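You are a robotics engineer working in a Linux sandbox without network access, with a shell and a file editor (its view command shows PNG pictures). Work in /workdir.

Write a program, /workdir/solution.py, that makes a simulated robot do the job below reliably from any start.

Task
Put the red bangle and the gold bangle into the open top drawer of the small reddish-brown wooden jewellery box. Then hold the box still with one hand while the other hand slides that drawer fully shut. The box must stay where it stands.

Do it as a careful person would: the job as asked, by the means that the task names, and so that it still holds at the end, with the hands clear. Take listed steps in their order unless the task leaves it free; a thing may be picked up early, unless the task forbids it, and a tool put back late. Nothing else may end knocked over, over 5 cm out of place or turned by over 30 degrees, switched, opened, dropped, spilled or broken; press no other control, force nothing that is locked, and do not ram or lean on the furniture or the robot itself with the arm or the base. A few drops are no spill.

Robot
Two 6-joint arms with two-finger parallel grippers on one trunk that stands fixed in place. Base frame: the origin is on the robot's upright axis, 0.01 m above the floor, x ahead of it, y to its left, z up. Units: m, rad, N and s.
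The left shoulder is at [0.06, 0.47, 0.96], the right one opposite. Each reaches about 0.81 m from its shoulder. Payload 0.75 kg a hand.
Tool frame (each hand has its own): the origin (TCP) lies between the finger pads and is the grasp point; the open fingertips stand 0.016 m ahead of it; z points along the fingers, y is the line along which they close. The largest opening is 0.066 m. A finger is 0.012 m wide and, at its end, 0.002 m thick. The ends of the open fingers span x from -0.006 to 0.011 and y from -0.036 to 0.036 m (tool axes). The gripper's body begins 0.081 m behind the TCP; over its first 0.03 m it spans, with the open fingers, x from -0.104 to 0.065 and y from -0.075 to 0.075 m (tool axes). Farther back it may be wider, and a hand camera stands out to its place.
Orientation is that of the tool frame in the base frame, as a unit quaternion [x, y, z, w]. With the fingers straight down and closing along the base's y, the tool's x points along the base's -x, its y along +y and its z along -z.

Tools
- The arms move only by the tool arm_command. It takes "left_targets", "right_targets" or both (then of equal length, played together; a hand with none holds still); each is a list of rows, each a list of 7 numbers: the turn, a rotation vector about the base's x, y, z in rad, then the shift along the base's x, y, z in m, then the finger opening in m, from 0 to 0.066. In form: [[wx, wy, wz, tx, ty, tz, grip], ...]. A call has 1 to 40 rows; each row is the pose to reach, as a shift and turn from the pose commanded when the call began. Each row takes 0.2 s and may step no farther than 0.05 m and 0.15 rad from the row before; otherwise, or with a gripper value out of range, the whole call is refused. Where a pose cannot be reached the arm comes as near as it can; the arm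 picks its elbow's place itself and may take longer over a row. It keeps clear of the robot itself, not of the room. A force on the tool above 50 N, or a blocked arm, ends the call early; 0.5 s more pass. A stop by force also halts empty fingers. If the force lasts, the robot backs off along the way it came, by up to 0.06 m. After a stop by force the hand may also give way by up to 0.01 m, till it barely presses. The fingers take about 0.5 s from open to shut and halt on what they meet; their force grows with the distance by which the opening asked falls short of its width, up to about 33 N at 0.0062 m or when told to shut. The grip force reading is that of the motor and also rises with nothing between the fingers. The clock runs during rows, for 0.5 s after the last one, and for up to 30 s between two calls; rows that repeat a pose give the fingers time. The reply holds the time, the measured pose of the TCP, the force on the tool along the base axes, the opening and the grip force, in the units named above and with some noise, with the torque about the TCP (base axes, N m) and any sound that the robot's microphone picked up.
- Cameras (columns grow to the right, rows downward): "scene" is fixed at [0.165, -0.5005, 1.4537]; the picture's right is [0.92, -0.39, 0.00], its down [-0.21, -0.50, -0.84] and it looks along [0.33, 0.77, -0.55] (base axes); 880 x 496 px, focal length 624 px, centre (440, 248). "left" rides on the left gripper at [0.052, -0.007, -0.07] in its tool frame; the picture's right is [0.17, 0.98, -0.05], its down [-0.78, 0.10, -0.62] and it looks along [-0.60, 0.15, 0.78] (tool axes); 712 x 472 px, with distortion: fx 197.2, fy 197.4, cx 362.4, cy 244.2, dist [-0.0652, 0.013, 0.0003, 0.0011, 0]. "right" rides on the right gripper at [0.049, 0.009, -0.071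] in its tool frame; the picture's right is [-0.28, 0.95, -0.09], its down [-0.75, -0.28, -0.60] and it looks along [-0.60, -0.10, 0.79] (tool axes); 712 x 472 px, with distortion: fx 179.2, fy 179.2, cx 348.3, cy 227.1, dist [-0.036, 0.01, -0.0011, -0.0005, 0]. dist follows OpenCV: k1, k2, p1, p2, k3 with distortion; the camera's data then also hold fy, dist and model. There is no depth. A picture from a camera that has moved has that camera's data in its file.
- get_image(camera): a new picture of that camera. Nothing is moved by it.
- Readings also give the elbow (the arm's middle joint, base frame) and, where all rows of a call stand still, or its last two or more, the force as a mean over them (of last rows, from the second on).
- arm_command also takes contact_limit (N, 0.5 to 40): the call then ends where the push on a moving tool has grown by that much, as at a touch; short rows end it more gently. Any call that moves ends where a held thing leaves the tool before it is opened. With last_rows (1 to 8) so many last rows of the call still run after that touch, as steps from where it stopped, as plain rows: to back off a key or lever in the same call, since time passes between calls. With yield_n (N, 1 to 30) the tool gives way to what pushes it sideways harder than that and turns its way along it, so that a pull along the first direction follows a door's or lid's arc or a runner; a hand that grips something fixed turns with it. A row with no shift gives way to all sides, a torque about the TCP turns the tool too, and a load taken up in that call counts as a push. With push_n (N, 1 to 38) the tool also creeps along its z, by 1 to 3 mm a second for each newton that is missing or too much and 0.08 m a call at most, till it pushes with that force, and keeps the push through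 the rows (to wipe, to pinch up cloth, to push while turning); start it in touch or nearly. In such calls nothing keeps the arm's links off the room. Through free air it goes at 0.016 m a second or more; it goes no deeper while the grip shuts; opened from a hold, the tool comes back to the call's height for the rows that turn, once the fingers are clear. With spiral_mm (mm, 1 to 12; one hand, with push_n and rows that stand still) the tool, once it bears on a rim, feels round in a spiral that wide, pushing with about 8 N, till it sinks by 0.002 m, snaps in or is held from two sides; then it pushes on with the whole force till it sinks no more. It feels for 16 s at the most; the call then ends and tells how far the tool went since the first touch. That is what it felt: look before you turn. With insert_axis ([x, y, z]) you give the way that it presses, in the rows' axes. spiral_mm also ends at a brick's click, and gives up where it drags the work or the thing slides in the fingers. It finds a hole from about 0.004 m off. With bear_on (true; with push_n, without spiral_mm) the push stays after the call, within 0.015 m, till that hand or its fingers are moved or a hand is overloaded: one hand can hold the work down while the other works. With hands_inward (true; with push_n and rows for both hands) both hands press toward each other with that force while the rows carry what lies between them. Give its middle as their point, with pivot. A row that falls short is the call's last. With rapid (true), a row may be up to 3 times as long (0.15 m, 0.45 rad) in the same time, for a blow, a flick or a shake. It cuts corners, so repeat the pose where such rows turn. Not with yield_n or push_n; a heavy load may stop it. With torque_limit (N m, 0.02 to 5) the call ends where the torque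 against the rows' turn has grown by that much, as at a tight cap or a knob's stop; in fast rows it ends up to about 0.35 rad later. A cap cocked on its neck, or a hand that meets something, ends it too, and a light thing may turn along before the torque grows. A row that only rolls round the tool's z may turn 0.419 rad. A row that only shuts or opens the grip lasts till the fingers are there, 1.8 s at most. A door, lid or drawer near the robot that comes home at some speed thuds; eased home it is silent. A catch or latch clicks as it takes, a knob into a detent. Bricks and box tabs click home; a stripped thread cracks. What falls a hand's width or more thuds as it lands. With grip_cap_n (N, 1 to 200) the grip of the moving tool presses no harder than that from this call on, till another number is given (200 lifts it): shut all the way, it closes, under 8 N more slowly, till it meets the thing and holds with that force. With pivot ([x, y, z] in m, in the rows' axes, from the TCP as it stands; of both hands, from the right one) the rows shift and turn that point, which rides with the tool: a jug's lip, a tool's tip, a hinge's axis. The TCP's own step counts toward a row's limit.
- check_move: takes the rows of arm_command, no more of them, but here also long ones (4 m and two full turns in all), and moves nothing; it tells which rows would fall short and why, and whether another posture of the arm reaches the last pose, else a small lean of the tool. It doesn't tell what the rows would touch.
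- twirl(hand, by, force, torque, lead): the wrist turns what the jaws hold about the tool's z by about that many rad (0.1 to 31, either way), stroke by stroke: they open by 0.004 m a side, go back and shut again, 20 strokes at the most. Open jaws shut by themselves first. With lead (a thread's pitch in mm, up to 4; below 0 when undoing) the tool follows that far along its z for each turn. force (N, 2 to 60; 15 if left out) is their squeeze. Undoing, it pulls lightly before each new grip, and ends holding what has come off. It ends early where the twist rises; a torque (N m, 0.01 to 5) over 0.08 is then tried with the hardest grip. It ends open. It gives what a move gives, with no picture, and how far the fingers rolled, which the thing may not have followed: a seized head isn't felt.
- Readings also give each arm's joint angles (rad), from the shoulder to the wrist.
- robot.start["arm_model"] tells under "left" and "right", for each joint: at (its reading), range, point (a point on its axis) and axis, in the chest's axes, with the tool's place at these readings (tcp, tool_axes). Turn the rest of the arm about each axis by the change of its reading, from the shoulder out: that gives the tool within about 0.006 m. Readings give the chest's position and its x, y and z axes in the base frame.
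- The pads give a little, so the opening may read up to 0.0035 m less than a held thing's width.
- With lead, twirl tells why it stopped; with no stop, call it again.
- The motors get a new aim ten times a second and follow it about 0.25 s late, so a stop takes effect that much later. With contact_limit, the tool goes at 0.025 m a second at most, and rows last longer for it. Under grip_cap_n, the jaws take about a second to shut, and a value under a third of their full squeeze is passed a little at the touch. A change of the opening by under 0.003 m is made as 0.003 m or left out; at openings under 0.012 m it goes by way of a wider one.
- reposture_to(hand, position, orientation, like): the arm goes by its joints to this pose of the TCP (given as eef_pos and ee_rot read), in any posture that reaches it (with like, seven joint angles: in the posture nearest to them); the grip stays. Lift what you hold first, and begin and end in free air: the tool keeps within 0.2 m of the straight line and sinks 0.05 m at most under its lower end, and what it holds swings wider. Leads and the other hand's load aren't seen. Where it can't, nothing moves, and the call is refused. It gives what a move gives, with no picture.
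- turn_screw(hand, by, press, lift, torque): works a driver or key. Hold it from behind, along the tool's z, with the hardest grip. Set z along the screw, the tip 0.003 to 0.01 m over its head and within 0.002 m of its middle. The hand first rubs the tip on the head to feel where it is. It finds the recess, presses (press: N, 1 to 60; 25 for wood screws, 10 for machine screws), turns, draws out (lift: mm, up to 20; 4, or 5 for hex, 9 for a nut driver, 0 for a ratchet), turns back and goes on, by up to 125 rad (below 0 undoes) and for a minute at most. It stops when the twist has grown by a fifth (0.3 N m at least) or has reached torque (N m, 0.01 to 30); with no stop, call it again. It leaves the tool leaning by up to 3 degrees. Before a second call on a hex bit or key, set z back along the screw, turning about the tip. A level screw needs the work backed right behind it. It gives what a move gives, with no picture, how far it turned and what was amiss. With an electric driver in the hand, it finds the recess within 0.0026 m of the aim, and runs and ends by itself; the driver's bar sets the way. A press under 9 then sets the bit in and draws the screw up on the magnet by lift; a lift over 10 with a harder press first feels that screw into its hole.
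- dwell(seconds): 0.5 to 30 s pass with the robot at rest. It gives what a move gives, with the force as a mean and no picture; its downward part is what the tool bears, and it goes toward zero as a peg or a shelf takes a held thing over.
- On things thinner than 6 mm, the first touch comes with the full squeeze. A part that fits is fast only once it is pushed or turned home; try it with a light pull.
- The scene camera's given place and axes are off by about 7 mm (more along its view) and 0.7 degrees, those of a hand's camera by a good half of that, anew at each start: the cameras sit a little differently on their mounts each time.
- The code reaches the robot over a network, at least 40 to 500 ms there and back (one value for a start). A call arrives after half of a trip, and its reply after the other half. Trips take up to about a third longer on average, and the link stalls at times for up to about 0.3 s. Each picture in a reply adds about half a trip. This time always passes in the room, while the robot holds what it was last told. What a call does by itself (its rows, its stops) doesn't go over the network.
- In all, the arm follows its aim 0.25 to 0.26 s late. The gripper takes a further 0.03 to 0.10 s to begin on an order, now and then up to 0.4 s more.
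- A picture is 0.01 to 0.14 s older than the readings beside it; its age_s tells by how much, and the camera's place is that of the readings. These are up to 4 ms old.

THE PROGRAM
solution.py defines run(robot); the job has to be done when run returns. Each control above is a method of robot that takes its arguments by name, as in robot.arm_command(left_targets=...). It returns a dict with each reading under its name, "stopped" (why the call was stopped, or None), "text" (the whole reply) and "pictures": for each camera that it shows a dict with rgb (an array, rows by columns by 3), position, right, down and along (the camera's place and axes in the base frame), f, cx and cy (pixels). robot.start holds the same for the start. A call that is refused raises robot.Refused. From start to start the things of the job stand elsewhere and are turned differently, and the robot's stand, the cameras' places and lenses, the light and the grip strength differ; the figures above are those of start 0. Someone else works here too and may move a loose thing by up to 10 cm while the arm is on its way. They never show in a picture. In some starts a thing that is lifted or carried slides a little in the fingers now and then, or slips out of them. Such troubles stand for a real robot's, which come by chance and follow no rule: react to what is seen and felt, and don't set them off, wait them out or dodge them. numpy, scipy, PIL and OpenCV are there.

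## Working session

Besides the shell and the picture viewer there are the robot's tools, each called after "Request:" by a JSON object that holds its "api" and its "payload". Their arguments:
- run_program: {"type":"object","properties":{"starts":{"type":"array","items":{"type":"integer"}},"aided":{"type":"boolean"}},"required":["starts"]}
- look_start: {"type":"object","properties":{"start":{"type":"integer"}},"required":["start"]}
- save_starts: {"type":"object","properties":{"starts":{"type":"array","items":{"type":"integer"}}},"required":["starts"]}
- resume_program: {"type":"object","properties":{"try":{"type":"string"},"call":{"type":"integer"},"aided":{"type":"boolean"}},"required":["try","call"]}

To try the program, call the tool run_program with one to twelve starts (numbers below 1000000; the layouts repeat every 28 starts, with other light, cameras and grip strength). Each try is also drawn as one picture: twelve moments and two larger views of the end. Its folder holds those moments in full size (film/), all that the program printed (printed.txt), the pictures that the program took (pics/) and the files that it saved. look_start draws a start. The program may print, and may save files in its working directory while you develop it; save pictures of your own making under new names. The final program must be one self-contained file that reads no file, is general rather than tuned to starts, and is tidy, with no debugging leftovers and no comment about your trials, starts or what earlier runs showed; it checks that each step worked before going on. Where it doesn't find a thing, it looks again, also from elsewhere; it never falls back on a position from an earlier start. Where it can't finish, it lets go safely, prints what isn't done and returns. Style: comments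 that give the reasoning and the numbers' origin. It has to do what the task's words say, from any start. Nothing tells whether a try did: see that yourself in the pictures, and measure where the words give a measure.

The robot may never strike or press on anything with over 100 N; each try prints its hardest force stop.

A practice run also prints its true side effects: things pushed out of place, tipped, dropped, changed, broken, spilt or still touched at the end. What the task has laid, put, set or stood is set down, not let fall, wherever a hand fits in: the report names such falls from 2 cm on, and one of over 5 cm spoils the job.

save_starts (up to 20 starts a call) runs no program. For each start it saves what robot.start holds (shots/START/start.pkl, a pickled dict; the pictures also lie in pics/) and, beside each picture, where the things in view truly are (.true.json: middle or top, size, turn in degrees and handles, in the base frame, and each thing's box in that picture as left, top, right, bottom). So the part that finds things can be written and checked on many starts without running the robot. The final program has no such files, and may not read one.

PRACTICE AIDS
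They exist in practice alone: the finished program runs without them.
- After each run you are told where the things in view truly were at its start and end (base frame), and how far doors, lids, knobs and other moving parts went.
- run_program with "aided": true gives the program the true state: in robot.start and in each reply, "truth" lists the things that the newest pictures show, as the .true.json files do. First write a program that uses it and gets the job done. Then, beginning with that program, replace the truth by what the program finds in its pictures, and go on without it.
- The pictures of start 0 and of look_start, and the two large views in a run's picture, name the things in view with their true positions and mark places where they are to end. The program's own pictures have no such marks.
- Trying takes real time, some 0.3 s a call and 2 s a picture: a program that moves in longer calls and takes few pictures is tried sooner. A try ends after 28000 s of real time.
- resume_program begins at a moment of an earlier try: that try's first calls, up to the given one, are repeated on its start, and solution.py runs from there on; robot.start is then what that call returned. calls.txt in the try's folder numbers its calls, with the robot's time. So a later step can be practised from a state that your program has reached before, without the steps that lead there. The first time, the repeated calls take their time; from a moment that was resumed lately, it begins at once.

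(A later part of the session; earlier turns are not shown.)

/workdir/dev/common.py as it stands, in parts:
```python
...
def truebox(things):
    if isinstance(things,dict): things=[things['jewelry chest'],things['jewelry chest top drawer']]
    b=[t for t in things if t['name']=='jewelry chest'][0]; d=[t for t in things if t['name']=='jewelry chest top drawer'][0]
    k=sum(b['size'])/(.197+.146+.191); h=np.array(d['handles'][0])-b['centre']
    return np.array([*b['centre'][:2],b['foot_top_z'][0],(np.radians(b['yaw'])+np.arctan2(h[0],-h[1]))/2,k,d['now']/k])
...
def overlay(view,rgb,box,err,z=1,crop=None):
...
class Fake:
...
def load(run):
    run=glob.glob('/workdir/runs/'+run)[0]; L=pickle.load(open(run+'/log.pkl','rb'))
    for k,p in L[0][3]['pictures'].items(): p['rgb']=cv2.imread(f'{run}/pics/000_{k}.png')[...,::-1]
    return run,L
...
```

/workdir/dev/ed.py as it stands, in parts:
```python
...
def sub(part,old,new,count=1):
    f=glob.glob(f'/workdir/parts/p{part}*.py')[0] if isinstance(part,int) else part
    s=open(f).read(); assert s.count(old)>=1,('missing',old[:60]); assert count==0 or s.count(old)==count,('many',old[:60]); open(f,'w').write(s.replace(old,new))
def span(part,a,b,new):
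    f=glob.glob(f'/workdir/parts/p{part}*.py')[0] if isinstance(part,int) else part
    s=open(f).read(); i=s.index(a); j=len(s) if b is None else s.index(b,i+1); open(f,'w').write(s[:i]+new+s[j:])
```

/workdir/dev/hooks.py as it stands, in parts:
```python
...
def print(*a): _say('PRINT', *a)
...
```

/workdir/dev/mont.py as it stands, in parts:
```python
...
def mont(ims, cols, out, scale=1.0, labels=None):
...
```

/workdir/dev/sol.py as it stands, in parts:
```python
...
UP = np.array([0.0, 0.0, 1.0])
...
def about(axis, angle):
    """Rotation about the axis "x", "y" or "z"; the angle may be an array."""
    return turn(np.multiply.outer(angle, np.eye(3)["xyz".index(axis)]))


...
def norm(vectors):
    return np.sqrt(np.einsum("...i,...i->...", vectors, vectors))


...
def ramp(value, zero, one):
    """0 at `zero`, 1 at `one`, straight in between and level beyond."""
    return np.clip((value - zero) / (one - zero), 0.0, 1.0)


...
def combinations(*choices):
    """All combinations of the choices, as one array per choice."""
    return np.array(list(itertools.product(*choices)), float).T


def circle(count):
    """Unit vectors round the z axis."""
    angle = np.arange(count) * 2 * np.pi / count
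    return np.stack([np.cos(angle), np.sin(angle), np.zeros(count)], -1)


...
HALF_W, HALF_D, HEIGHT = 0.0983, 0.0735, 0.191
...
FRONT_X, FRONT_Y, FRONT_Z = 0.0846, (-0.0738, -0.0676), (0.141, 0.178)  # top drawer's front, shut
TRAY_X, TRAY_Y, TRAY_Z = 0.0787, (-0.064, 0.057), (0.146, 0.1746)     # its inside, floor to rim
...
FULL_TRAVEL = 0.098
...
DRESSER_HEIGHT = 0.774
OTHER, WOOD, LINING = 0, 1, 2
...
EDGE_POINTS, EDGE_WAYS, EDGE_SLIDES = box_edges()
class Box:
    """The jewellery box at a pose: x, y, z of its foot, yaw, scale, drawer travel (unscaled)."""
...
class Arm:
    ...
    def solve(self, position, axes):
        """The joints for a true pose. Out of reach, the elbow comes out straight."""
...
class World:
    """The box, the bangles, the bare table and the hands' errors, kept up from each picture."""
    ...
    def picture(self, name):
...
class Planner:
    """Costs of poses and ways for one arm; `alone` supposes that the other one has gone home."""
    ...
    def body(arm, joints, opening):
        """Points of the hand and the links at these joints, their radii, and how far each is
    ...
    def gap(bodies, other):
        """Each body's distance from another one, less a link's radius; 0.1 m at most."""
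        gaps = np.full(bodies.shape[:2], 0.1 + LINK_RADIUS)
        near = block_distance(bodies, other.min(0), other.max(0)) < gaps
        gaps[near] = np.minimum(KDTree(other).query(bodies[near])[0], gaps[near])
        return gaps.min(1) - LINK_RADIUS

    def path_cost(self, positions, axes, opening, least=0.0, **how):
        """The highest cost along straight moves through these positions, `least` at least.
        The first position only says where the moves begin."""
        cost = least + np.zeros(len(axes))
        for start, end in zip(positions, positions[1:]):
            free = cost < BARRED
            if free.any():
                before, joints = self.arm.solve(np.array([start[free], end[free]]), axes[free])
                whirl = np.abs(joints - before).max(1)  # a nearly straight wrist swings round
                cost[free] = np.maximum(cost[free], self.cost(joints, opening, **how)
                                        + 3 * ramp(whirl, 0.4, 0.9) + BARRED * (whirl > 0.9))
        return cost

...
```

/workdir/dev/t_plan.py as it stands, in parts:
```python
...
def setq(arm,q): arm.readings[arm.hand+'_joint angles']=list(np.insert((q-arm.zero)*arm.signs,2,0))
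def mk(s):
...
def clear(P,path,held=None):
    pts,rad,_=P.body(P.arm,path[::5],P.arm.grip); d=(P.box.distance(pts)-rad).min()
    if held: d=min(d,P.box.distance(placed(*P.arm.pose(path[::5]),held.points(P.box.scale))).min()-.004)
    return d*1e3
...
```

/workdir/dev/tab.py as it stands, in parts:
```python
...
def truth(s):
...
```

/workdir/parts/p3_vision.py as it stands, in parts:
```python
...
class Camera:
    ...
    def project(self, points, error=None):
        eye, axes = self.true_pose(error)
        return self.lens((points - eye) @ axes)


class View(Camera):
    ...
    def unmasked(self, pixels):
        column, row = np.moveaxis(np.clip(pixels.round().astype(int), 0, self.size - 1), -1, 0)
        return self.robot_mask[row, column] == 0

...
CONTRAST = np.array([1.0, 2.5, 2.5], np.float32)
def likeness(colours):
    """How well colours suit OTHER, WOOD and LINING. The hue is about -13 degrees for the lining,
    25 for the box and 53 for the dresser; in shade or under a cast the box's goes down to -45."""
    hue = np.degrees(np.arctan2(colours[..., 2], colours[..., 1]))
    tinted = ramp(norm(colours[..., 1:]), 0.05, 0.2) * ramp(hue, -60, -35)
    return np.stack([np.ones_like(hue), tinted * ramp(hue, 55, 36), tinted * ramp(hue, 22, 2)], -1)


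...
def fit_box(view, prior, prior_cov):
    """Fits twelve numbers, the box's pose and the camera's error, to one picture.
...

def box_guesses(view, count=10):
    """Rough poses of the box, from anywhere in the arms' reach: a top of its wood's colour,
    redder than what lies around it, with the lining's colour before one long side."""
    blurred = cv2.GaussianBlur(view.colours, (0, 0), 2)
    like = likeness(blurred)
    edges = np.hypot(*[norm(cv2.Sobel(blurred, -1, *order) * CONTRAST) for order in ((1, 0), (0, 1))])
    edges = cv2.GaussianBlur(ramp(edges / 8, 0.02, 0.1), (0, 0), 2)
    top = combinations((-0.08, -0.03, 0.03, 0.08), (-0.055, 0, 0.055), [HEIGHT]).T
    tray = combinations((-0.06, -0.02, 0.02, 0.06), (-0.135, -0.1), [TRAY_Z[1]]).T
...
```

```bash
cd /workdir && cat dev/build.sh dev/ed.py dev/hooks.py dev/lg.sh; cat /tmp/x.py; cat dev/t_plan.py; cat dev/t_scene.py; ls dev runs* shots 2>/dev/null | head -120
```

```text
#!/bin/bash
cd /workdir
if [ "$1" = final ]; then cat parts/p*.py > solution.py; else cat parts/p*.py dev/hooks.py > solution.py; fi
python -B -c "import solution" && wc -l solution.py
import glob
def sub(part,old,new,count=1):
    f=glob.glob(f'/workdir/parts/p{part}*.py')[0] if isinstance(part,int) else part
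    s=open(f).read(); assert s.count(old)>=1,('missing',old[:60]); assert count==0 or s.count(old)==count,('many',old[:60]); open(f,'w').write(s.replace(old,new))
def span(part,a,b,new):
    f=glob.glob(f'/workdir/parts/p{part}*.py')[0] if isinstance(part,int) else part
    s=open(f).read(); i=s.index(a); j=len(s) if b is None else s.index(b,i+1); open(f,'w').write(s[:i]+new+s[j:])


# ======== development instrumentation (not part of the final program)
import pickle as _pk, time as _time, traceback as _tb, copy as _copy, functools as _ft
_LOG = []; _TXT = []; _S = {'n': 0, 't': 0, 'truth': {}, 'depth': 0}
def _say(*a): _TXT.append('%3d %5.1f ' % (_S['n'], _S['t']) + ' '.join(str(x) for x in a))
def _f(v, k=1000, d=0): return '[' + ' '.join(('%.' + str(d) + 'f') % (x * k) for x in np.ravel(v)) + ']'
def _truebox():
    T = _S['truth']
    if 'jewelry chest' not in T or 'jewelry chest top drawer' not in T: return None
    b, d = T['jewelry chest'], T['jewelry chest top drawer']
    k = sum(b['size']) / (.197 + .146 + .191)
    if 'yaw0' not in _S:
        h = np.array(d['handles'][0]) - b['centre']; _S['yaw0'] = (np.arctan2(h[0], -h[1]) - np.radians(b['yaw'])) / 2
    return np.array([*b['centre'][:2], b['foot_top_z'][0], np.radians(b['yaw']) + _S['yaw0'], k, d['now'] / k])
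def _note(r):
    for t in r.get('truth') or []: _S['truth'][t['name']] = t
    if r.get('truth'): _S['bangles'] = [t for t in r['truth'] if t['name'] == 'bangle']
class _Spy:
    def __init__(s, r): s._r = r; s.start = r.start; s.Refused = r.Refused; _note(r.start); _LOG.append((0, 'start', {}, s._strip(r.start)))
    def _strip(s, r):
        r = dict(r); r['pictures'] = {k: {a: b for a, b in p.items() if a != 'rgb'} for k, p in r.get('pictures', {}).items()}; return r
    def __getattr__(s, name):
        def call(**k):
            _S['n'] += 1
            try: r = getattr(s._r, name)(**k)
            except s.Refused as e: _say('REFUSED', name, e); raise
            _S['t'] = r.get('time', _S['t']); _note(r); _LOG.append((_S['n'], name, k, s._strip(r)))
            odd = [x for x in r if not x.startswith(('left_', 'right_', 'chest')) and 'allow a turn' not in x and not x.startswith('stop') and x not in ('stopped', 'text', 'time', 'pictures', 'truth')]
            if r.get('stopped') or odd and name != 'get_image': _say('!!', name, r.get('stopped'), {x: r[x] for x in odd})
            return r
        return call
def _wrap(cls, name, after=None, before=None):
    old = getattr(cls, name)
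    @_ft.wraps(old)
    def new(*a, **k):
        n0 = _S['n']
        if before: before(*a, **k)
        out = old(*a, **k)
        _S['calls'] = _S['n'] - n0
        if after: after(out, *a, **k)
        return out
    setattr(cls, name, new)
def _force(a): return _f(a.readings[a.hand + '_wrist_force'], 1)
_fit = fit_box
def fit_box(*a):
    _S['fit'] = _fit(*a); return _S['fit']
_among = rings_among
def rings_among(view, box, *a):
    out = _among(view, box, *a)
    _say('   rings', *['%s %.2f/%.2f' % (_f(box.local(r.centre)), s, c) for r, s, c in out if s > .4]); return out
def _mb(out, w, view):
    tb = _truebox(); f = _S['fit']
    _say('view', view.name, 'ok' if view.shows_box else 'NO', '%.2f' % f[2], f[3], 'boxerr', _f((w.state[0] - (0 if tb is None else tb)) * [1e3, 1e3, 1e3, 57.3, 100, 1e3], 1, 1),
         'cam', _f(view.error * ([57.3] * 3 + [1e3] * 3), 1, 1), 'true bangles', *[_f(w.box.local(np.array(t['centre']))) + 't%d' % t['tilt'] for t in _S.get('bangles', [])])
    _LOG.append((_S['n'], 'view', {'name': view.name}, dict(state=w.state.copy(), error=view.error, fit=f, ok=view.shows_box, pivot=view.pivot, frame=view.frame, mask=cv2.imencode('.png', view.robot_mask)[1], tb=tb, bangles=_S.get('bangles'), joints={h: a.joints for h, a in w.arms.items()}, opening={h: a.opening for h, a in w.arms.items()})))
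_wrap(World, 'measure_box', _mb)
_wrap(World, 'touched', None, lambda w, a, p, h: _say('touched gap %.1f' % (1e3 * (p[2] - w.box.world(h * UP)[2]))))
def _fo(out, a, path, *r, **k):
    _LOG.append((_S['n'], 'follow', {'hand': a.hand, **k}, dict(aim=path[-1], first=path[0], joints=a.joints, command=a.command, side=a.side.copy(), bias=a.bias.copy())))
    _S.setdefault('errs', []).append(_f(a.pose()[0] - a.pose(path[-1])[0]) + (_force(a) if k.get('touching') else ''))
def _errs(): return ''.join(_S.pop('errs', []))
_wrap(Arm, 'follow', _fo)
_wrap(Arm, 'glide', lambda o, a, p, *r, **k: _say('  glide', a.hand, _errs(), 'F', _force(a)))
_wrap(Arm, 'touch_down', lambda o, a, e, *r, **k: _say('  feel', a.hand, 'exp %.1f' % (e * 1e3), 'went', o and '%.1f' % (o * 1e3), _errs()))
_wrap(Arm, 'set_grip', lambda o, a, g, **k: _say('  grip', a.hand, g, a.opening, a.readings[a.hand + '_finger_force']))
_wrap(Job, 'travel', lambda o, j, a, *r, **k: _say('  travel', a.hand, _errs(), 'q', _f(a.joints, 1, 2), 'bias', _f(a.bias), 'open', a.opening))
def _sh0(j, g, **k): _S['held0'] = g.held
def _sh(o, j, g, **k):
    a = g.arm; p, R = a.pose(); b = j.world.box; held = _S['held0']; o = g.held
    _say('held', _f(held.centre, d=1), '->', _f(o.centre, d=1), 'tilt %.0f' % np.degrees(np.arccos(np.clip(o.axes[:, 2] @ held.axes[:, 2], -1, 1))), 'at', _f(b.local(p + R @ o.centre)), 'score %.2f/%.2f' % _S['ref'][1:], 'open', a.opening)
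    _LOG.append((_S['n'], 'held', {}, dict(centre=p + R @ o.centre, axes=R @ o.axes, prior=(p + R @ held.centre, R @ held.axes), pose=(p, R))))
_creep = Arm.creep
def _cr(a, way, depths):
    for x in _creep(a, way, depths):
        _S['errs'].pop(); _S['errs'].append('%.1f/%.1f/%.0f ' % (x[0] * 1e3, x[1] * 1e3, x[2])); yield x
Arm.creep = _cr
_ph = Job.push_home
def _push(a, way, stroke):
    _ph(a, way, stroke); _say('  push', a.hand, '%.1f' % (stroke * 1e3), _errs())
Job.push_home = staticmethod(_push)
_wrap(Arm, 'back_out', lambda o, a, **k: _S['calls'] and _say('  back', a.hand, _errs(), 'open', a.opening))
_wrap(Job, 'approach', None, lambda j, c, g: _say('plan', c, g.arm.hand, 'cost %.1f' % g.cost, 'up', _f(g.held.axes[:, 2], 1, 2), 'out', _f(g.way_out)))
_wrap(Job, 'lay_down', None, lambda j, path, axes: _say('lay', 'tilt %.0f' % np.degrees(np.arccos(-axes[2, 2])), 'tip %.0f' % np.degrees(np.arccos(min(1, (axes @ j.grasp.held.axes)[2, 2]))), _f(j.world.box.local(path[-1] + axes @ j.grasp.held.centre))))
_ref = refine_ring
def refine_ring(*a, **k):
    _S['ref'] = _ref(*a, **k); return _S['ref']
_wrap(Job, 'see_held', _sh, _sh0)
for _n in ('find_box', 'pinch', 'put_in', 'put_on_table', 'shut_drawer', 'clear_hands'):
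    _wrap(Job, _n, None, (lambda n: lambda j, *a, **k: _say('==', n, *[x for x in a if isinstance(x, str)]))(_n))
_print = print
def print(*a): _say('PRINT', *a)
_run = run
def run(robot):
    t0, c0 = _time.time(), _time.process_time()
    try: _run(_Spy(robot))
    except Exception: print(_tb.format_exc()[-900:])
    _say('real %.0f cpu %.0f' % (_time.time() - t0, _time.process_time() - c0))
    open('log.txt', 'w').write('\n'.join(_TXT) + '\n'); _pk.dump(_LOG, open('log.pkl', 'wb'))
#!/bin/bash
# usage: lg.sh run [from [to]]
awk -v a=${2:-0} -v b=${3:-9999} '/^ *[0-9]+ +[0-9.]+ /{n=$1} n>=a && n<=b' /workdir/runs/$1/log.txt | grep -v 'rings$' | grep -v '^  *[~^]*$' | grep -v 'in new$\|out = old' | sed 's/true bangles/T/; s/  */ /g' | cut -c1-${W:-210}
import sys; sys.path.insert(0,'/workdir/dev')
import t_plan
from t_plan import *
for s,c,wish in ((2,'red',slot_costs(.039)),(20,'gold',slot_costs(-.039))):
    w=mk(s); cost,g,slot=plan_transfer(w,w.bangles[c],wish); a=g.arm
    q=a.solve(g.position+g.way_out,g.axes); p=Planner(w,a).set_down(g.held,slot,q); q2=a.solve(p[1][0],p[2]); print(a.solve(g.position,g.axes),q,q2,rt(w,a,q,q2,g.held))
from common import *
class Fake:
    def __init__(s,d): s.start=d
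def setq(arm,q): arm.readings[arm.hand+'_joint angles']=list(np.insert((q-arm.zero)*arm.signs,2,0))
def mk(s):
    d=pickle.load(open(f'/workdir/shots/{s}/start.pkl','rb')); T=truth(s); tb=truebox(T)
    w=World(Fake(d)); w.state[0]=tb; w.box=Box(tb)
    bs=sorted(T['bangles'],key=lambda q:-q[1])
    w.bangles={c:Ring(np.array([*b[:2],tb[2]+TUBE_RADIUS*tb[4]])) for c,b in zip(COLOURS,bs)}
    w.lain=list(w.bangles.values())
    loc=w.box.local(np.c_[CELLS.reshape(-1,2),np.zeros(w.bare.size)]); w.bare=((loc[:,1]<.03)&(abs(loc[:,0])<.4)).reshape(PLAN_SHAPE)
    for a in w.arms.values(): setq(a,a.home)
    return w
tl=lambda R:np.degrees(np.arccos(-R[2,2]))*np.sign(-R[2,0]+1e-9)
def dur(a,path):
    p,R=a.forward(path)[:2]; return .2*np.maximum(norm(np.diff(p,axis=0))/.025,norm(turn_of(R[1:]@np.swapaxes(R[:-1],1,2)))/.12).sum()
def clear(P,path,held=None):
    pts,rad,_=P.body(P.arm,path[::5],P.arm.grip); d=(P.box.distance(pts)-rad).min()
    if held: d=min(d,P.box.distance(placed(*P.arm.pose(path[::5]),held.points(P.box.scale))).min()-.004)
    return d*1e3
def rt(w,a,q0,q1,held=None):
    setq(a,q0); P=Planner(w,a)
    try: path=P.route(q1,held); out='%.0fs/%.0f'%(dur(a,path),clear(P,path,held))
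    except Failed: out='NOWAY'
    setq(a,a.home); return out
if __name__=='__main__':
  for s in (range(int(sys.argv[1]),int(sys.argv[2])) if len(sys.argv)==3 else map(int,sys.argv[1].split(','))):
    w=mk(s); line='%2d'%s; t0=time.time()
    J=Job.__new__(Job); J.world=w
    for c in COLOURS:
        wish=J.slot_wishes(c); cost,g,slot=plan_transfer(w,w.bangles[c],wish); line+=' |'
        if g is None:
            cost,g,e=plan_relay(w,w.bangles[c],wish)
            if g is None: line+=' NONE'; continue
            a=g.arm; w.bangles[c]=Ring(e.position+e.axes@e.held.centre); w.lain.append(w.bangles[c])
            line+=' relay %s%s %s'%(a.hand[0],(w.box.local(w.bangles[c].centre)[:2]*1e3).round(),rt(w,a,a.solve(g.position+g.way_out,g.axes),a.solve(e.position+e.way_out,e.axes),g.held))
            cost,g,slot=plan_transfer(w,w.bangles[c],wish)
        a=g.arm; q=a.solve(g.position+g.way_out,g.axes); p=Planner(w,a).set_down(g.held,slot,q); q2=a.solve(p[1][0],p[2])
        a.grip=PINCH_OPEN; r1=rt(w,a,a.home,q); a.grip=0
        line+=' %s %.0f,%.0f g%.1f t%.0f%s p%.1f t%.0f %s %s'%(a.hand[0],*slot*1e3,g.cost,tl(g.axes),'s'*bool(g.way_out[2]<.04),p[0],tl(p[2]),r1,rt(w,a,q,q2,g.held))
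        w.bangles[c]=Ring(w.box.world((slot[0],-.08,.15)))
    try:
        H,Q=plan_closing(w); line+=' | hold %s %s t%.0f push %s t%.0f'%(H[0].hand[0],H[1][:2],tl(H[2]),Q[1][0],tl(Q[2]))
    except Failed as e: line+=' | noclose'
    print(line,'%.0fs'%(time.time()-t0),flush=True)
from common import *
ims=[]
for s in map(int,sys.argv[1:]):
    d=pickle.load(open(f'shots/{s}/start.pkl','rb')); tb=truebox(truth(s)); t0=time.time()
    v=View('scene',d['pictures']['scene']); res=[]
    for g in box_guesses(v):
        cov=np.diag(np.r_[.02,.02,.008,.1,.04,.004,[.007]*3,.004,.004,.008]**2); cov[2,2]+=(.774*.04)**2; cov[2,4]=cov[4,2]=.774*.04**2
        st,inf,sh,n=fit_box(v,np.r_[g,np.zeros(6)],cov); res.append((sh*n**.5,sh,n,st))
    i=int(np.argmax([r[0] for r in res])); _,sh,n,st=res[i]; e=st[:6]-tb
    print(s,i,'%.2f'%sh,n,(e*[1e3,1e3,1e3,57.3,100,1e3]).round(1),' '.join('%.2f'%r[1] for r in res),'%.1fs'%(time.time()-t0))
    ims.append(overlay(v,d['pictures']['scene']['rgb'],Box(st),st[6:],2.5,620))
mont(ims[:6],3,'dev/m1.png',1,sys.argv[1:])
dev:
an0.py
an1.py
build.sh
common.py
ed.py
hooks.py
kin0.py
lg.sh
lib0.py
m1.png
m2.png
mont.py
reach.py
show.py
sol.py
t_acc.py
t_acc2.py
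t_col.py
t_dims.py
t_err.py
t_hand.py
t_held.py
t_joint.py
t_plan.py
t_ring.py
t_scene.py
tab.py

runs:
003_start16
004_start10
005_start15
005_start3
006_start10
007_start0
007_start1
007_start11
007_start2
007_start4
007_start5
008_start0
008_start1
008_start19
008_start2
008_start21
008_start3

shots:
0
1
10
11
12
13
14
15
16
17
18
19
2
20
21
22
23
24
25
26
27
28
29
3
30
31
32
33
34
35
36
37
38
39
4
5
6
7
8
9
```

```bash
cd /workdir && cat dev/common.py && python - <<'E'
import sys; sys.path.insert(0,'dev')
from ed import *
sub(7,"before, joints = self.arm.solve(np.array([start[free], end[free]]), axes[free])","before, joints = (self.arm.solve(each[free], axes[free]) for each in (start, end))")
E
export OMP_NUM_THREADS=1; python /tmp/x.py 2>&1 | tail -5; (python dev/t_plan.py 1,2,13,14,20 2>&1 | tail -8) & (python dev/t_plan.py 22,23,24,3,12,19 2>&1 | tail -8); wait
```

```text
import sys,glob,pickle,json,time,os
sys.path.insert(0,'/workdir/dev')
src=''.join(open(f).read() for f in sorted(glob.glob('/workdir/parts/p*.py')))
open('/workdir/dev/sol.py','w').write(src)
import sol
from sol import *
from mont import mont
from tab import truth
np.set_printoptions(linewidth=200,suppress=True,precision=3)
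def truebox(things):
    if isinstance(things,dict): things=[things['jewelry chest'],things['jewelry chest top drawer']]
    b=[t for t in things if t['name']=='jewelry chest'][0]; d=[t for t in things if t['name']=='jewelry chest top drawer'][0]
    k=sum(b['size'])/(.197+.146+.191); h=np.array(d['handles'][0])-b['centre']
    return np.array([*b['centre'][:2],b['foot_top_z'][0],(np.radians(b['yaw'])+np.arctan2(h[0],-h[1]))/2,k,d['now']/k])
def rpose(r,h): return np.array(r[h+'_eef_pos']),Rotation.from_quat(r[h+'_ee_rot']).as_matrix()
def overlay(view,rgb,box,err,z=1,crop=None):
    im=cv2.resize(np.ascontiguousarray(rgb[...,::-1]),None,fx=z,fy=z,interpolation=cv2.INTER_CUBIC)
    cs,_=cv2.findContours(cv2.resize(view.robot_mask,None,fx=z,fy=z),cv2.RETR_LIST,cv2.CHAIN_APPROX_NONE); cv2.drawContours(im,cs,-1,(255,128,0),1)
    idx,px,n,zoom,sides=visible_edges(view,box,err)
    for p,a,b in zip(px,*sides):
        cv2.circle(im,tuple((((p+.5)*z-.5)*8).round().astype(int).tolist()),10,(0,255,0) if a!=b else (0,255,255),-1,cv2.LINE_AA,3)
    if crop:
        c=((view.project(box.world([0,-.04,.11]),err)[0])*z).astype(int); im=cv2.getRectSubPix(im,(crop,crop),(float(c[0]),float(c[1])))
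    return im
def handviews(path):
    log=pickle.load(open(path,'rb')); last=log[0][1]; tb=truebox(last['truth'])
    for t,r in log:
        if 'time' in r: last=r
        for h,p in r.get('pictures',{}).items():
            if h!='scene':
                P,R=rpose(last,h); v=View(h,p,P,R)
                v.mask_out([P+o@R.T for o in hand_outline(last[h+'_opening'],(.05,0,-.07))[:5]]); v.robot_mask=cv2.dilate(v.robot_mask,np.ones((15,15),np.uint8))
                v.rgb=p['rgb']; v.reading=last
                yield v,tb
class Fake:
    def __init__(s,d): s.start=d
def load(run):
    run=glob.glob('/workdir/runs/'+run)[0]; L=pickle.load(open(run+'/log.pkl','rb'))
    for k,p in L[0][3]['pictures'].items(): p['rgb']=cv2.imread(f'{run}/pics/000_{k}.png')[...,::-1]
    return run,L
def views(run,only=None):
    run,L=load(run); pics={}
    for n,kind,k,r in L:
        if kind=='get_image': pics[n]=r['pictures'][k['camera']]
        if kind=='view' and (only is None or n in only):
            p=dict(pics[n]); f=sorted(glob.glob(f'{run}/pics/*.png'),key=lambda x:int(os.path.basename(x).split('_')[0]))[2+len(pics)]; p['rgb']=cv2.imread(f)[...,::-1]
            v=View(k['name'],p,r['pivot'],r['frame']); v.robot_mask=cv2.imdecode(r['mask'],0); v.error=r['error']; v.rgb=p['rgb']; v.n=n; v.rec=r; v.box=Box(r['state'][0])
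            yield v
def replay(run):
    """yields (n,kind,args,rec,world) with the world's state as logged"""
    run,L=load(run); w=World(Fake(L[0][3]))
    for n,kind,k,r in L[1:]:
        if 'time' in r: w.arms['left'].readings.update(r)
        if kind=='view':
            w.state=r['state'].copy(); w.box=Box(w.state[0])
            for h,row in HAND_ROW.items(): w.arms[h].joint_error=w.state[row].copy(); w.arms[h].tool_error=w.state[row+1]+w.state[row+3]
        yield n,kind,k,r,w
def rawviews(run):
    """every picture of a run as a View with masks, with the world at that time"""
    d=glob.glob('/workdir/runs/'+run)[0]; files=sorted(glob.glob(f'{d}/pics/*.png'),key=lambda x:int(os.path.basename(x).split('_')[0])); i=2
    for n,kind,k,r,w in replay(run):
        if kind=='get_image':
            i+=1; name=k['camera']; p=dict(r['pictures'][name]); p['rgb']=cv2.imread(files[i])[...,::-1]
            w.robot.get_image=lambda camera:{'pictures':{camera:p}}
            v=w.picture(name); v.rgb=p['rgb']; v.n=n; yield v,w
[ 1.154  1.306  0.639 -0.689  1.235 -1.39 ] [ 1.276  1.254  0.652 -0.666  1.337 -1.323] [0.729 0.722 1.053 0.255 0.759 2.718] 9s/19
[0.432 0.895 1.041 0.689 1.233 1.408] [0.432 0.837 0.97  0.665 1.333 1.492] [ 0.891  0.776  0.521 -0.21   1.106 -2.818] 10s/8
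 1 | l -39,8 g0.6 t-28 p4.3 t-41 4s/47 3s/19 | relay r[-160.  -90.] 6s/13 l -39,8 g0.5 t-28 p4.3 t-41 4s/52 3s/29 | hold l [-0.025 -0.035] t42 push 0.025 t-80 21s
 2 | r -39,0 g2.3 t-37s p2.6 t-37 4s/62 9s/19 | r 39,0 g1.1 t-28 p1.0 t-28 6s/22 3s/18 | hold l [-0.025 -0.035] t30 push 0.025 t80 14s
13 | r 39,0 g0.5 t-28 p0.8 t-28 5s/56 3s/15 | r -39,0 g6.1 t-38s p2.1 t-38 7s/20 3s/18 | hold l [-0.025 -0.035] t42 push 0.025 t-80 9s
14 | l -39,0 g0.8 t27 p3.7 t39 4s/41 3s/17 | r -39,8 g2.1 t-37s p3.4 t-44 6s/39 3s/25 | hold l [-0.08  -0.035] t30 push -0.025 t-65 9s
20 | l -39,0 g0.5 t-28 p3.6 t-40 4s/117 3s/25 | r 39,0 g1.4 t-37 p6.3 t-44 5s/25 10s/20 | hold l [-0.025 -0.035] t42 push 0.025 t50 23s
22 | l -39,8 g1.1 t37 p4.5 t44 4s/35 3s/12 | r 39,0 g2.0 t-37s p8.7 t-51 5s/30 3s/22 | hold l [-0.055 -0.035] t42 push -0.025 t65 12s
23 | r 39,0 g1.1 t-37 p4.0 t-44 4s/36 3s/7 | r -39,0 g1.3 t-37 p4.1 t-44 7s/24 3s/11 | hold l [-0.025 -0.035] t42 push 0.025 t65 19s
24 | r -39,0 g1.2 t-37 p0.9 t-37 5s/62 4s/15 | r 39,0 g1.2 t-37 p0.9 t-37 7s/24 3s/21 | hold l [-0.025 -0.035] t42 push 0.025 t-65 9s
 3 | r 39,0 g0.7 t-28 p1.1 t-28 5s/40 3s/17 | r -39,0 g7.4 t-38s p2.9 t-38 7s/18 3s/12 | hold l [-0.025 -0.035] t30 push 0.025 t-65 9s
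12 | r 39,0 g3.1 t-37 p1.6 t-37 6s/26 4s/19 | r -39,0 g1.0 t-28 p0.8 t-28 6s/25 3s/17 | hold l [-0.025 -0.035] t42 push 0.025 t65 14s
19 | r -39,0 g0.7 t-28 p1.5 t-28 4s/36 3s/16 | r 39,0 g0.3 t-16 p1.6 t-16 6s/23 3s/15 | hold l [-0.09  -0.065] t70 push -0.025 t-65 13s
```

```bash
cd /workdir && export OMP_NUM_THREADS=1; (python dev/t_scene.py $(seq 0 19) 2>&1 | cut -c1-75 > /tmp/a.txt) & (python dev/t_scene.py $(seq 20 39) 2>&1 | cut -c1-75 > /tmp/b.txt); wait; cat /tmp/a.txt /tmp/b.txt | sed 's/  */ /g'
cat > /tmp/y.py <<'E'
import sys; sys.path.insert(0,'/workdir/dev')
from t_plan import *
out=[]
for s in range(40):
    d=pickle.load(open(f'/workdir/shots/{s}/start.pkl','rb')); w=mk(s)
    for h,a in w.arms.items(): a.readings[h+'_joint angles']=d[h+'_joint angles']
    r=[]
    for a in w.arms.values():
        P=Planner(w,a); path=np.linspace(a.joints,a.home,200)
        pts=P.body(a,path[::5],a.grip)[0]
        r.append('%.0f/%.0f'%(clear(P,path),1e3*P.gap(pts,P.other).min())); setq(a,a.home)
    out.append(f'{s}:'+','.join(r))
print(' '.join(out))
E
python /tmp/y.py 2>&1 | tail -5
```

```text
0 4 0.82 198 [ 9.5 -6.4 -0.4 -1.1 -1. 1.3] 0.81 0.81 0.79 0.80 0.82 0.81 
1 3 0.82 201 [12.5 2.8 -5.2 -0.2 -1.3 0.7] 0.78 0.79 0.78 0.82 0.78 0.79 
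2 1 0.75 199 [ 6.6 -12.2 -9.4 -0.3 -0.8 0.8] 0.74 0.75 0.74 0.74 0.73
3 0 0.68 244 [ 0.5 -2.1 1.7 -0.1 -0.7 -0.9] 0.68 0.68 0.68 0.67 0.28 0.34 
4 2 0.37 204 [-277.3 -41.2 6.2 179.1 0.6 9.2] 0.36 0.33 0.37 0.3
5 6 0.77 212 [ 1. 13.9 -6.5 0.3 -0.1 -0. ] 0.77 0.75 0.74 0.75 0.76 0.76 
6 4 0.61 210 [19.9 0.9 -0. -0.4 -1. -0.6] 0.60 0.59 0.31 0.57 0.61 0.41 
7 6 0.84 215 [ 8.1 12.9 -11.5 0.5 -2. 1. ] 0.83 0.81 0.84 0.84 0.83
8 7 0.77 204 [ 2. -19. -2.8 0.1 -1.1 2.1] 0.38 0.26 0.28 0.41 0.27
9 5 0.84 200 [ 14.5 5.4 -10.4 -1.1 -1.3 0.4] 0.83 0.82 0.82 0.81 0.83
10 2 0.69 212 [-7.2 4.2 -8.1 0.3 -0.7 0.6] 0.69 0.43 0.69 0.69 0.68 0.35
11 0 0.73 206 [ 14.7 5.6 -10.3 -0.2 -0.3 -0.8] 0.73 0.72 0.72 0.73 0.7
12 4 0.67 226 [-5.6 7.3 -4.2 0. 0. 0.3] 0.68 0.66 0.44 0.67 0.67 0.65
13 0 0.79 201 [-2. 14. 4.5 -0.3 -0.3 2.2] 0.79 0.33 0.35 0.77 0.16 0.79
14 0 0.76 219 [-4.6 8.4 6.1 0.5 0.4 3.7] 0.76 0.38 0.75 0.20 0.22 0.17
15 7 0.70 207 [11.5 -4.1 -8.1 -0.4 -1. -0.3] 0.69 0.69 0.66 0.68 0.67 0.35
16 5 0.79 209 [-8.8 -2.8 0.2 0. -0.9 0.4] 0.79 0.74 0.76 0.79 0.79 0.79
17 5 0.60 263 [ -2.4 -10.8 -9. 1.3 -0.5 0.4] 0.60 0.59 0.60 0.49 0.4
18 9 0.79 207 [ 15.4 0.4 -12.1 0.1 -0.4 -1.3] 0.78 0.78 0.77 0.79 0.7
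19 0 0.73 222 [ 5.7 -5.6 -12.5 -0.2 -1.4 0.9] 0.73 0.32 0.32 0.33 0.7
20 1 0.67 207 [ 23.9 -28.1 -11.9 0.8 0.2 2.6] 0.67 0.67 0.40 0.67 0.3
21 3 0.55 213 [ 1. 4.8 -8.6 -0. -1. 0.7] 0.25 0.54 0.27 0.55 0.27 0.54
22 0 0.76 253 [-1.1 4.5 -3.9 -0.4 -1.7 0.4] 0.76 0.75 0.74 0.43 0.74 0.75
23 4 0.33 211 [-153. 96. -33.3 91.2 -3.8 3.7] 0.31 0.32 0.31 0.
24 2 0.76 240 [ 4.8 -3.7 -13.1 -0.2 -0.8 0.8] 0.75 0.43 0.76 0.50 0.7
25 0 0.62 214 [-6. 15.6 -7.7 0.9 -0.1 0.2] 0.62 0.61 0.39 0.61 0.61 0.27
26 5 0.76 209 [ 5.9 -3.9 -10.2 -0.5 -0.4 -0.5] 0.75 0.31 0.75 0.41 0.2
27 0 0.61 197 [ 10. 1.2 -14.3 0.1 -1.7 0.3] 0.61 0.60 0.35 0.59 0.4
28 9 0.77 195 [-2.3 -5.6 -0.9 0.2 -1.5 0.5] 0.77 0.76 0.75 0.31 0.77 0.23
29 1 0.68 248 [ 6.3 21. -7.5 0.7 -0.8 2.6] 0.72 0.68 0.71 0.74 0.72 0.67
30 3 0.72 252 [-0.8 -3.4 -5.8 -1.1 -0.3 -0.8] 0.75 0.74 0.73 0.72 0.73 0.74
31 0 0.66 238 [12.9 -0.8 -5.3 -0.3 -1.6 -1.7] 0.66 0.66 0.33 0.64 0.66 0.26
32 2 0.51 204 [ 16. -75.3 -3.9 -0.1 0.1 3. ] 0.32 0.39 0.51 0.22 0.5
33 3 0.68 214 [15.3 5.2 -9.4 -0.6 -0.6 -0.3] 0.67 0.67 0.66 0.68 0.67 0.67
34 6 0.79 262 [ 3.3 -8.5 -6.9 -0.6 -1.9 0.8] 0.79 0.78 0.80 0.79 0.78 0.29
35 2 0.78 273 [ 1.9 5.8 0.3 -0.1 -0.4 -0.4] 0.77 0.75 0.78 0.77 0.75 0.22
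36 7 0.72 240 [-6.9 13.2 -2.6 0.2 -0.5 -1.1] 0.72 0.71 0.70 0.70 0.52 0.70
37 2 0.80 243 [ 3.6 1.8 -4.2 -0.5 -1.1 -0.8] 0.79 0.79 0.80 0.79 0.80 0.80
38 1 0.70 208 [-10.1 18.8 0. 0.9 0.5 -0.6] 0.68 0.70 0.68 0.66 0.6
39 2 0.64 221 [51. -0.8 -1.5 -1.2 1.3 5.6] 0.64 0.62 0.64 0.63 0.62 0.66
0:203/71,212/100 1:290/100,353/100 2:235/60,205/100 3:222/100,208/100 4:270/100,287/100 5:363/100,290/100 6:377/100,169/100 7:228/13,242/100 8:223/48,245/100 9:213/23,201/100 10:208/42,174/100 11:493/100,210/100 12:269/100,246/100 13:246/91,213/100 14:270/78,254/100 15:213/38,227/100 16:316/100,193/100 17:221/100,249/100 18:335/100,216/100 19:508/100,231/100 20:243/100,282/100 21:414/100,87/100 22:295/100,320/100 23:266/100,290/100 24:289/100,259/100 25:282/100,261/100 26:219/48,190/100 27:268/100,244/100 28:235/94,217/100 29:290/100,353/100 30:216/40,236/100 31:209/22,209/100 32:270/100,287/100 33:363/100,290/100 34:377/100,168/100 35:227/67,214/100 36:228/49,238/100 37:212/85,206/100 38:185/57,175/100 39:493/100,161/100
```

```bash
cd /workdir && cat dev/mont.py && python - <<'E'
import sys; sys.path.insert(0,'dev')
import cv2
from mont import mont
ims=[cv2.imread(f'shots/{s}/pics/000_scene.png') for s in (4,23,32,39)]
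mont(ims,2,'dev/m1.png',.7,['4','23','32','39'])
E
```

```text
import sys, cv2, numpy as np
def mont(ims, cols, out, scale=1.0, labels=None):
    ims=[cv2.imread(i) if isinstance(i,str) else i for i in ims]
    ims=[cv2.resize(i,None,fx=scale,fy=scale,interpolation=cv2.INTER_AREA if scale<1 else cv2.INTER_CUBIC) for i in ims]
    h=max(i.shape[0] for i in ims); w=max(i.shape[1] for i in ims)
    rows=(len(ims)+cols-1)//cols
    M=np.zeros((rows*h,cols*w,3),np.uint8)
    for k,i in enumerate(ims):
        i=i.copy()
        if labels: cv2.putText(i,str(labels[k]),(5,20),0,0.6,(0,255,255),2)
        M[k//cols*h:k//cols*h+i.shape[0],k%cols*w:k%cols*w+i.shape[1]]=i
    cv2.imwrite(out,M)
```

View /workdir/dev/m1.png

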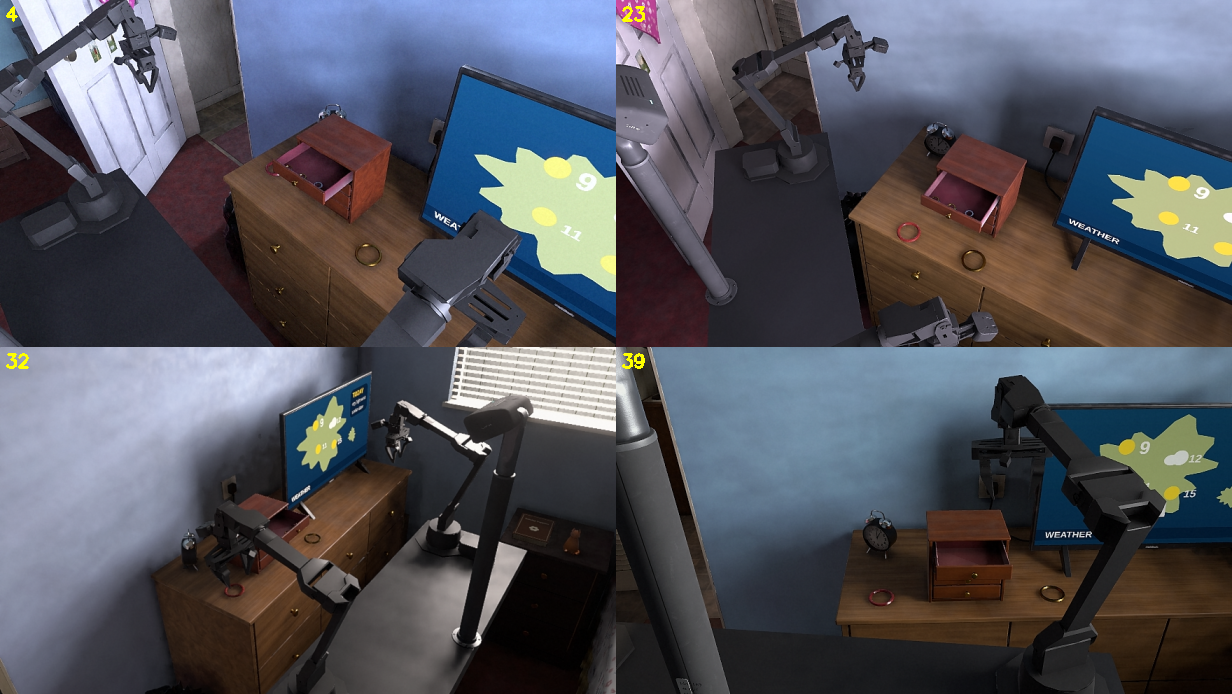

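Request:
{"api": "save_starts", "payload": {"starts": [40,41,42,43,44,45,46,47,48,49,50,51,52,53,54,55,56,57,58,59]}}

```text
shots/40: start.pkl, pics/000_scene.true.json, pics/000_right.true.json, pics/000_left.true.json
shots/41: start.pkl, pics/000_scene.true.json, pics/000_right.true.json, pics/000_left.true.json
shots/42: start.pkl, pics/000_scene.true.json, pics/000_right.true.json, pics/000_left.true.json
shots/43: start.pkl, pics/000_scene.true.json, pics/000_right.true.json, pics/000_left.true.json
shots/44: start.pkl, pics/000_scene.true.json, pics/000_right.true.json, pics/000_left.true.json
shots/45: start.pkl, pics/000_scene.true.json, pics/000_right.true.json, pics/000_left.true.json
shots/46: start.pkl, pics/000_scene.true.json, pics/000_right.true.json, pics/000_left.true.json
shots/47: start.pkl, pics/000_scene.true.json, pics/000_right.true.json, pics/000_left.true.json
shots/48: start.pkl, pics/000_scene.true.json, pics/000_right.true.json, pics/000_left.true.json
shots/49: start.pkl, pics/000_scene.true.json, pics/000_right.true.json, pics/000_left.true.json
shots/50: start.pkl, pics/000_scene.true.json, pics/000_right.true.json, pics/000_left.true.json
shots/51: start.pkl, pics/000_scene.true.json, pics/000_right.true.json, pics/000_left.true.json
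shots/52: start.pkl, pics/000_scene.true.json, pics/000_right.true.json, pics/000_left.true.json
shots/53: start.pkl, pics/000_scene.true.json, pics/000_right.true.json, pics/000_left.true.json
shots/54: start.pkl, pics/000_scene.true.json, pics/000_right.true.json, pics/000_left.true.json
shots/55: start.pkl, pics/000_scene.true.json, pics/000_right.true.json, pics/000_left.true.json
shots/56: start.pkl, pics/000_scene.true.json, pics/000_right.true.json, pics/000_left.true.json
shots/57: start.pkl, pics/000_scene.true.json, pics/000_right.true.json, pics/000_left.true.json
shots/58: start.pkl, pics/000_scene.true.json, pics/000_right.true.json, pics/000_left.true.json
shots/59: start.pkl, pics/000_scene.true.json, pics/000_right.true.json, pics/000_left.true.json
```

Request:
{"api": "save_starts", "payload": {"starts": [60,61,62,63,64,65,66,67,68,69,70,71,72,73,74,75,76,77,78,79]}}

```text
shots/60: start.pkl, pics/000_scene.true.json, pics/000_right.true.json, pics/000_left.true.json
shots/61: start.pkl, pics/000_scene.true.json, pics/000_right.true.json, pics/000_left.true.json
shots/62: start.pkl, pics/000_scene.true.json, pics/000_right.true.json, pics/000_left.true.json
shots/63: start.pkl, pics/000_scene.true.json, pics/000_right.true.json, pics/000_left.true.json
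shots/64: start.pkl, pics/000_scene.true.json, pics/000_right.true.json, pics/000_left.true.json
shots/65: start.pkl, pics/000_scene.true.json, pics/000_right.true.json, pics/000_left.true.json
shots/66: start.pkl, pics/000_scene.true.json, pics/000_right.true.json, pics/000_left.true.json
shots/67: start.pkl, pics/000_scene.true.json, pics/000_right.true.json, pics/000_left.true.json
shots/68: start.pkl, pics/000_scene.true.json, pics/000_right.true.json, pics/000_left.true.json
shots/69: start.pkl, pics/000_scene.true.json, pics/000_right.true.json, pics/000_left.true.json
shots/70: start.pkl, pics/000_scene.true.json, pics/000_right.true.json, pics/000_left.true.json
shots/71: start.pkl, pics/000_scene.true.json, pics/000_right.true.json, pics/000_left.true.json
shots/72: start.pkl, pics/000_scene.true.json, pics/000_right.true.json, pics/000_left.true.json
shots/73: start.pkl, pics/000_scene.true.json, pics/000_right.true.json, pics/000_left.true.json
shots/74: start.pkl, pics/000_scene.true.json, pics/000_right.true.json, pics/000_left.true.json
shots/75: start.pkl, pics/000_scene.true.json, pics/000_right.true.json, pics/000_left.true.json
shots/76: start.pkl, pics/000_scene.true.json, pics/000_right.true.json, pics/000_left.true.json
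shots/77: start.pkl, pics/000_scene.true.json, pics/000_right.true.json, pics/000_left.true.json
shots/78: start.pkl, pics/000_scene.true.json, pics/000_right.true.json, pics/000_left.true.json
shots/79: start.pkl, pics/000_scene.true.json, pics/000_right.true.json, pics/000_left.true.json
```

```bash
cd /workdir && python - <<'E'
import sys; sys.path.insert(0,'dev')
from ed import *
span(3,"def box_guesses(","\n\n\n# ---" if False else None,'''def box_guesses(view, cast, count=4):
    """Rough poses of the box, from anywhere in the arms' reach: a plain top of its wood's colour
    with edges round it and the lining's colour before one long side. `cast` is how much too
    blue the picture is supposed to be."""
    blurred = cv2.GaussianBlur(view.colours, (0, 0), 2)
    like = likeness(blurred + (0, 0, cast))
    edges = np.hypot(*[norm(cv2.Sobel(blurred, -1, *order) * CONTRAST) for order in ((1, 0), (0, 1))])
    edges = cv2.GaussianBlur(ramp(edges / 8, 0.02, 0.1), (0, 0), 2)
    top = combinations((-0.08, -0.03, 0.03, 0.08), (-0.055, 0, 0.055), [HEIGHT]).T
    tray = combinations((-0.06, -0.02, 0.02, 0.06), (-0.135, -0.1), [TRAY_Z[1]]).T
    rim = EDGE_POINTS[:, 2] >= FRONT_Z[1]
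    rim = (EDGE_POINTS - np.outer(EDGE_SLIDES, (0, FULL_TRAVEL, 0)))[rim][::4]
    x, y, yaw, scale = combinations(np.arange(0.3, 0.85, 0.0125), np.arange(-0.6, 0.6, 0.0125),
                                    [0], (0.96, 1.04, 1.12))
    poses = np.stack([x, y, DRESSER_HEIGHT * scale - 0.01, yaw, scale, x * 0 + FULL_TRAVEL], 1)

    def mean_of(image, points):
        points = poses[:, None, :3] + poses[:, 4, None, None] * (points @ about("z", -poses[:, 3]))
        pixels, inside = view.project(points)
        column, row = np.moveaxis(np.clip(pixels.round().astype(int), 0, view.size - 1), -1, 0)
        return np.where(inside & view.unmasked(pixels), image[row, column], 0.25).mean(1)

    plain_wood = like[..., WOOD] * (1 - 0.7 * like[..., LINING]) * (1 - edges)
    poses = poses[np.argsort(-mean_of(plain_wood, 0.05 * circle(8) + HEIGHT * UP))[:1500]]
    yaws = np.radians(np.arange(-180, 180, 10))
    poses = np.repeat(poses, len(yaws), 0)
    poses[:, 3] = np.resize(yaws, len(poses))
    score = mean_of(plain_wood, top) + mean_of(like[..., LINING], tray) + 1.5 * mean_of(edges, rim)
    guesses = []
    for _ in range(count):
        best = poses[score.argmax()]
        guesses.append(best)
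        score[(norm(poses[:, :2] - best[:2]) < 0.04) & (np.cos(poses[:, 3] - best[3]) > 0.95)] = -1
    return guesses


''')
E
tail -c 200 parts/p3_vision.py; head -3 parts/p4_rings.py
cat > dev/t_scene.py <<'E'
from common import *
ims=[]
for s in map(int,sys.argv[1:]):
    d=pickle.load(open(f'shots/{s}/start.pkl','rb'))
    try: tb=truebox(truth(s))
    except Exception: print(s,'no truth'); continue
    t0=time.time()
    w=World(Fake(d)); w.robot.get_image=lambda camera:d; v=w.picture('scene'); res=[]; line=''
    for cast in (-.15,0,.15,.3,.45):
      for g in box_guesses(v,cast):
        cov=np.diag(np.r_[.02,.02,.008,.1,.04,.004,[.007]*3,.004,.004,.008]**2); cov[2,2]+=(.774*.04)**2; cov[2,4]=cov[4,2]=.774*.04**2
        st,inf,sh,n=fit_box(v,np.r_[g,np.zeros(6)],cov); ok=norm(st[:2]-tb[:2])<.06 and np.cos(st[3]-tb[3])>.995; res.append((sh*n**.5,sh,n,st,ok)); line+='+' if ok else '.'
      line+=' '
    i=int(np.argmax([r[0] for r in res])); _,sh,n,st,ok=res[i]; e=st[:6]-tb
    print(s,line,'%.2f'%sh,n,'%.0f'%(norm(e[:3])*1e3),'bad %.2f'%max([0]+[r[1] for r in res if not r[4] and r[2]>=60]),'' if ok else 'WRONG',flush=True)
    ims.append(overlay(v,d['pictures']['scene']['rgb'],Box(st),st[6:],2.5,620))
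mont(ims[:6],3,'dev/m1.png',1,sys.argv[1:]); print(time.time()-t0)
E
export OMP_NUM_THREADS=1; (python dev/t_scene.py $(seq 0 39) > /tmp/a.txt 2>&1 ) & (python dev/t_scene.py $(seq 40 79) > /tmp/b.txt 2>&1); wait; cat /tmp/a.txt /tmp/b.txt | grep -v '+.*+.*+.*+.*+.*+.*+.*+.* 0\.[6-9][0-9] [0-9]* [0-9]* bad 0\.[0-4][0-9] $'
```

```text
ange(count):
        best = poses[score.argmax()]
        guesses.append(best)
        score[(norm(poses[:, :2] - best[:2]) < 0.04) & (np.cos(poses[:, 3] - best[3]) > 0.95)] = -1
    return guesses


# ---------------------------------------------------------------- finding bangles

def ring_evidence(view, box, centres, axes, count=32):
1 +++. ++++ ++++ +++. ++.+  0.82 201 14 bad 0.50 
7 +... ++++ ++++ +... ....  0.84 215 19 bad 0.56 
8 .... .... +++. +++. .+..  0.76 206 11 bad 0.41 
17 .... +++. ++.. ++.. ....  0.60 242 10 bad 0.49 
18 .... ++++ +++. .... ....  0.79 207 28 bad 0.30 
20 +++. ++.+ +... .... ....  0.67 207 39 bad 0.40 
21 .... .+.+ .... .... ....  0.81 91 18 bad 0.41 
24 .... +.+. +.+. ++++ .+.+  0.76 240 14 bad 0.50 
32 .... .... .... .... ....  0.71 79 99 bad 0.71 WRONG
34 ++.+ ++++ ++++ ++.. ....  0.79 264 11 bad 0.53 
3.902139902114868
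46 .... ++.+ ++.+ .... ....  0.79 205 17 bad 0.48 
49 +++. .+.+ .... ..+. ...+  0.53 194 28 bad 0.40 
52 ++++ ++++ ++++ .... ....  0.74 207 16 bad 0.58 
63 +... +++. +++. ++++ ....  0.83 194 8 bad 0.57 
68 ++.+ ++.. ++++ ++.. ++..  0.78 197 17 bad 0.53 
70 .... ++.. +.+. +..+ ....  0.62 225 16 bad 0.40 
77 +.+. +.++ +.+. .... ....  0.75 171 5 bad 0.49 
78 .... +... +++. +++. ....  0.66 264 31 bad 0.41 
3.9122116565704346
```

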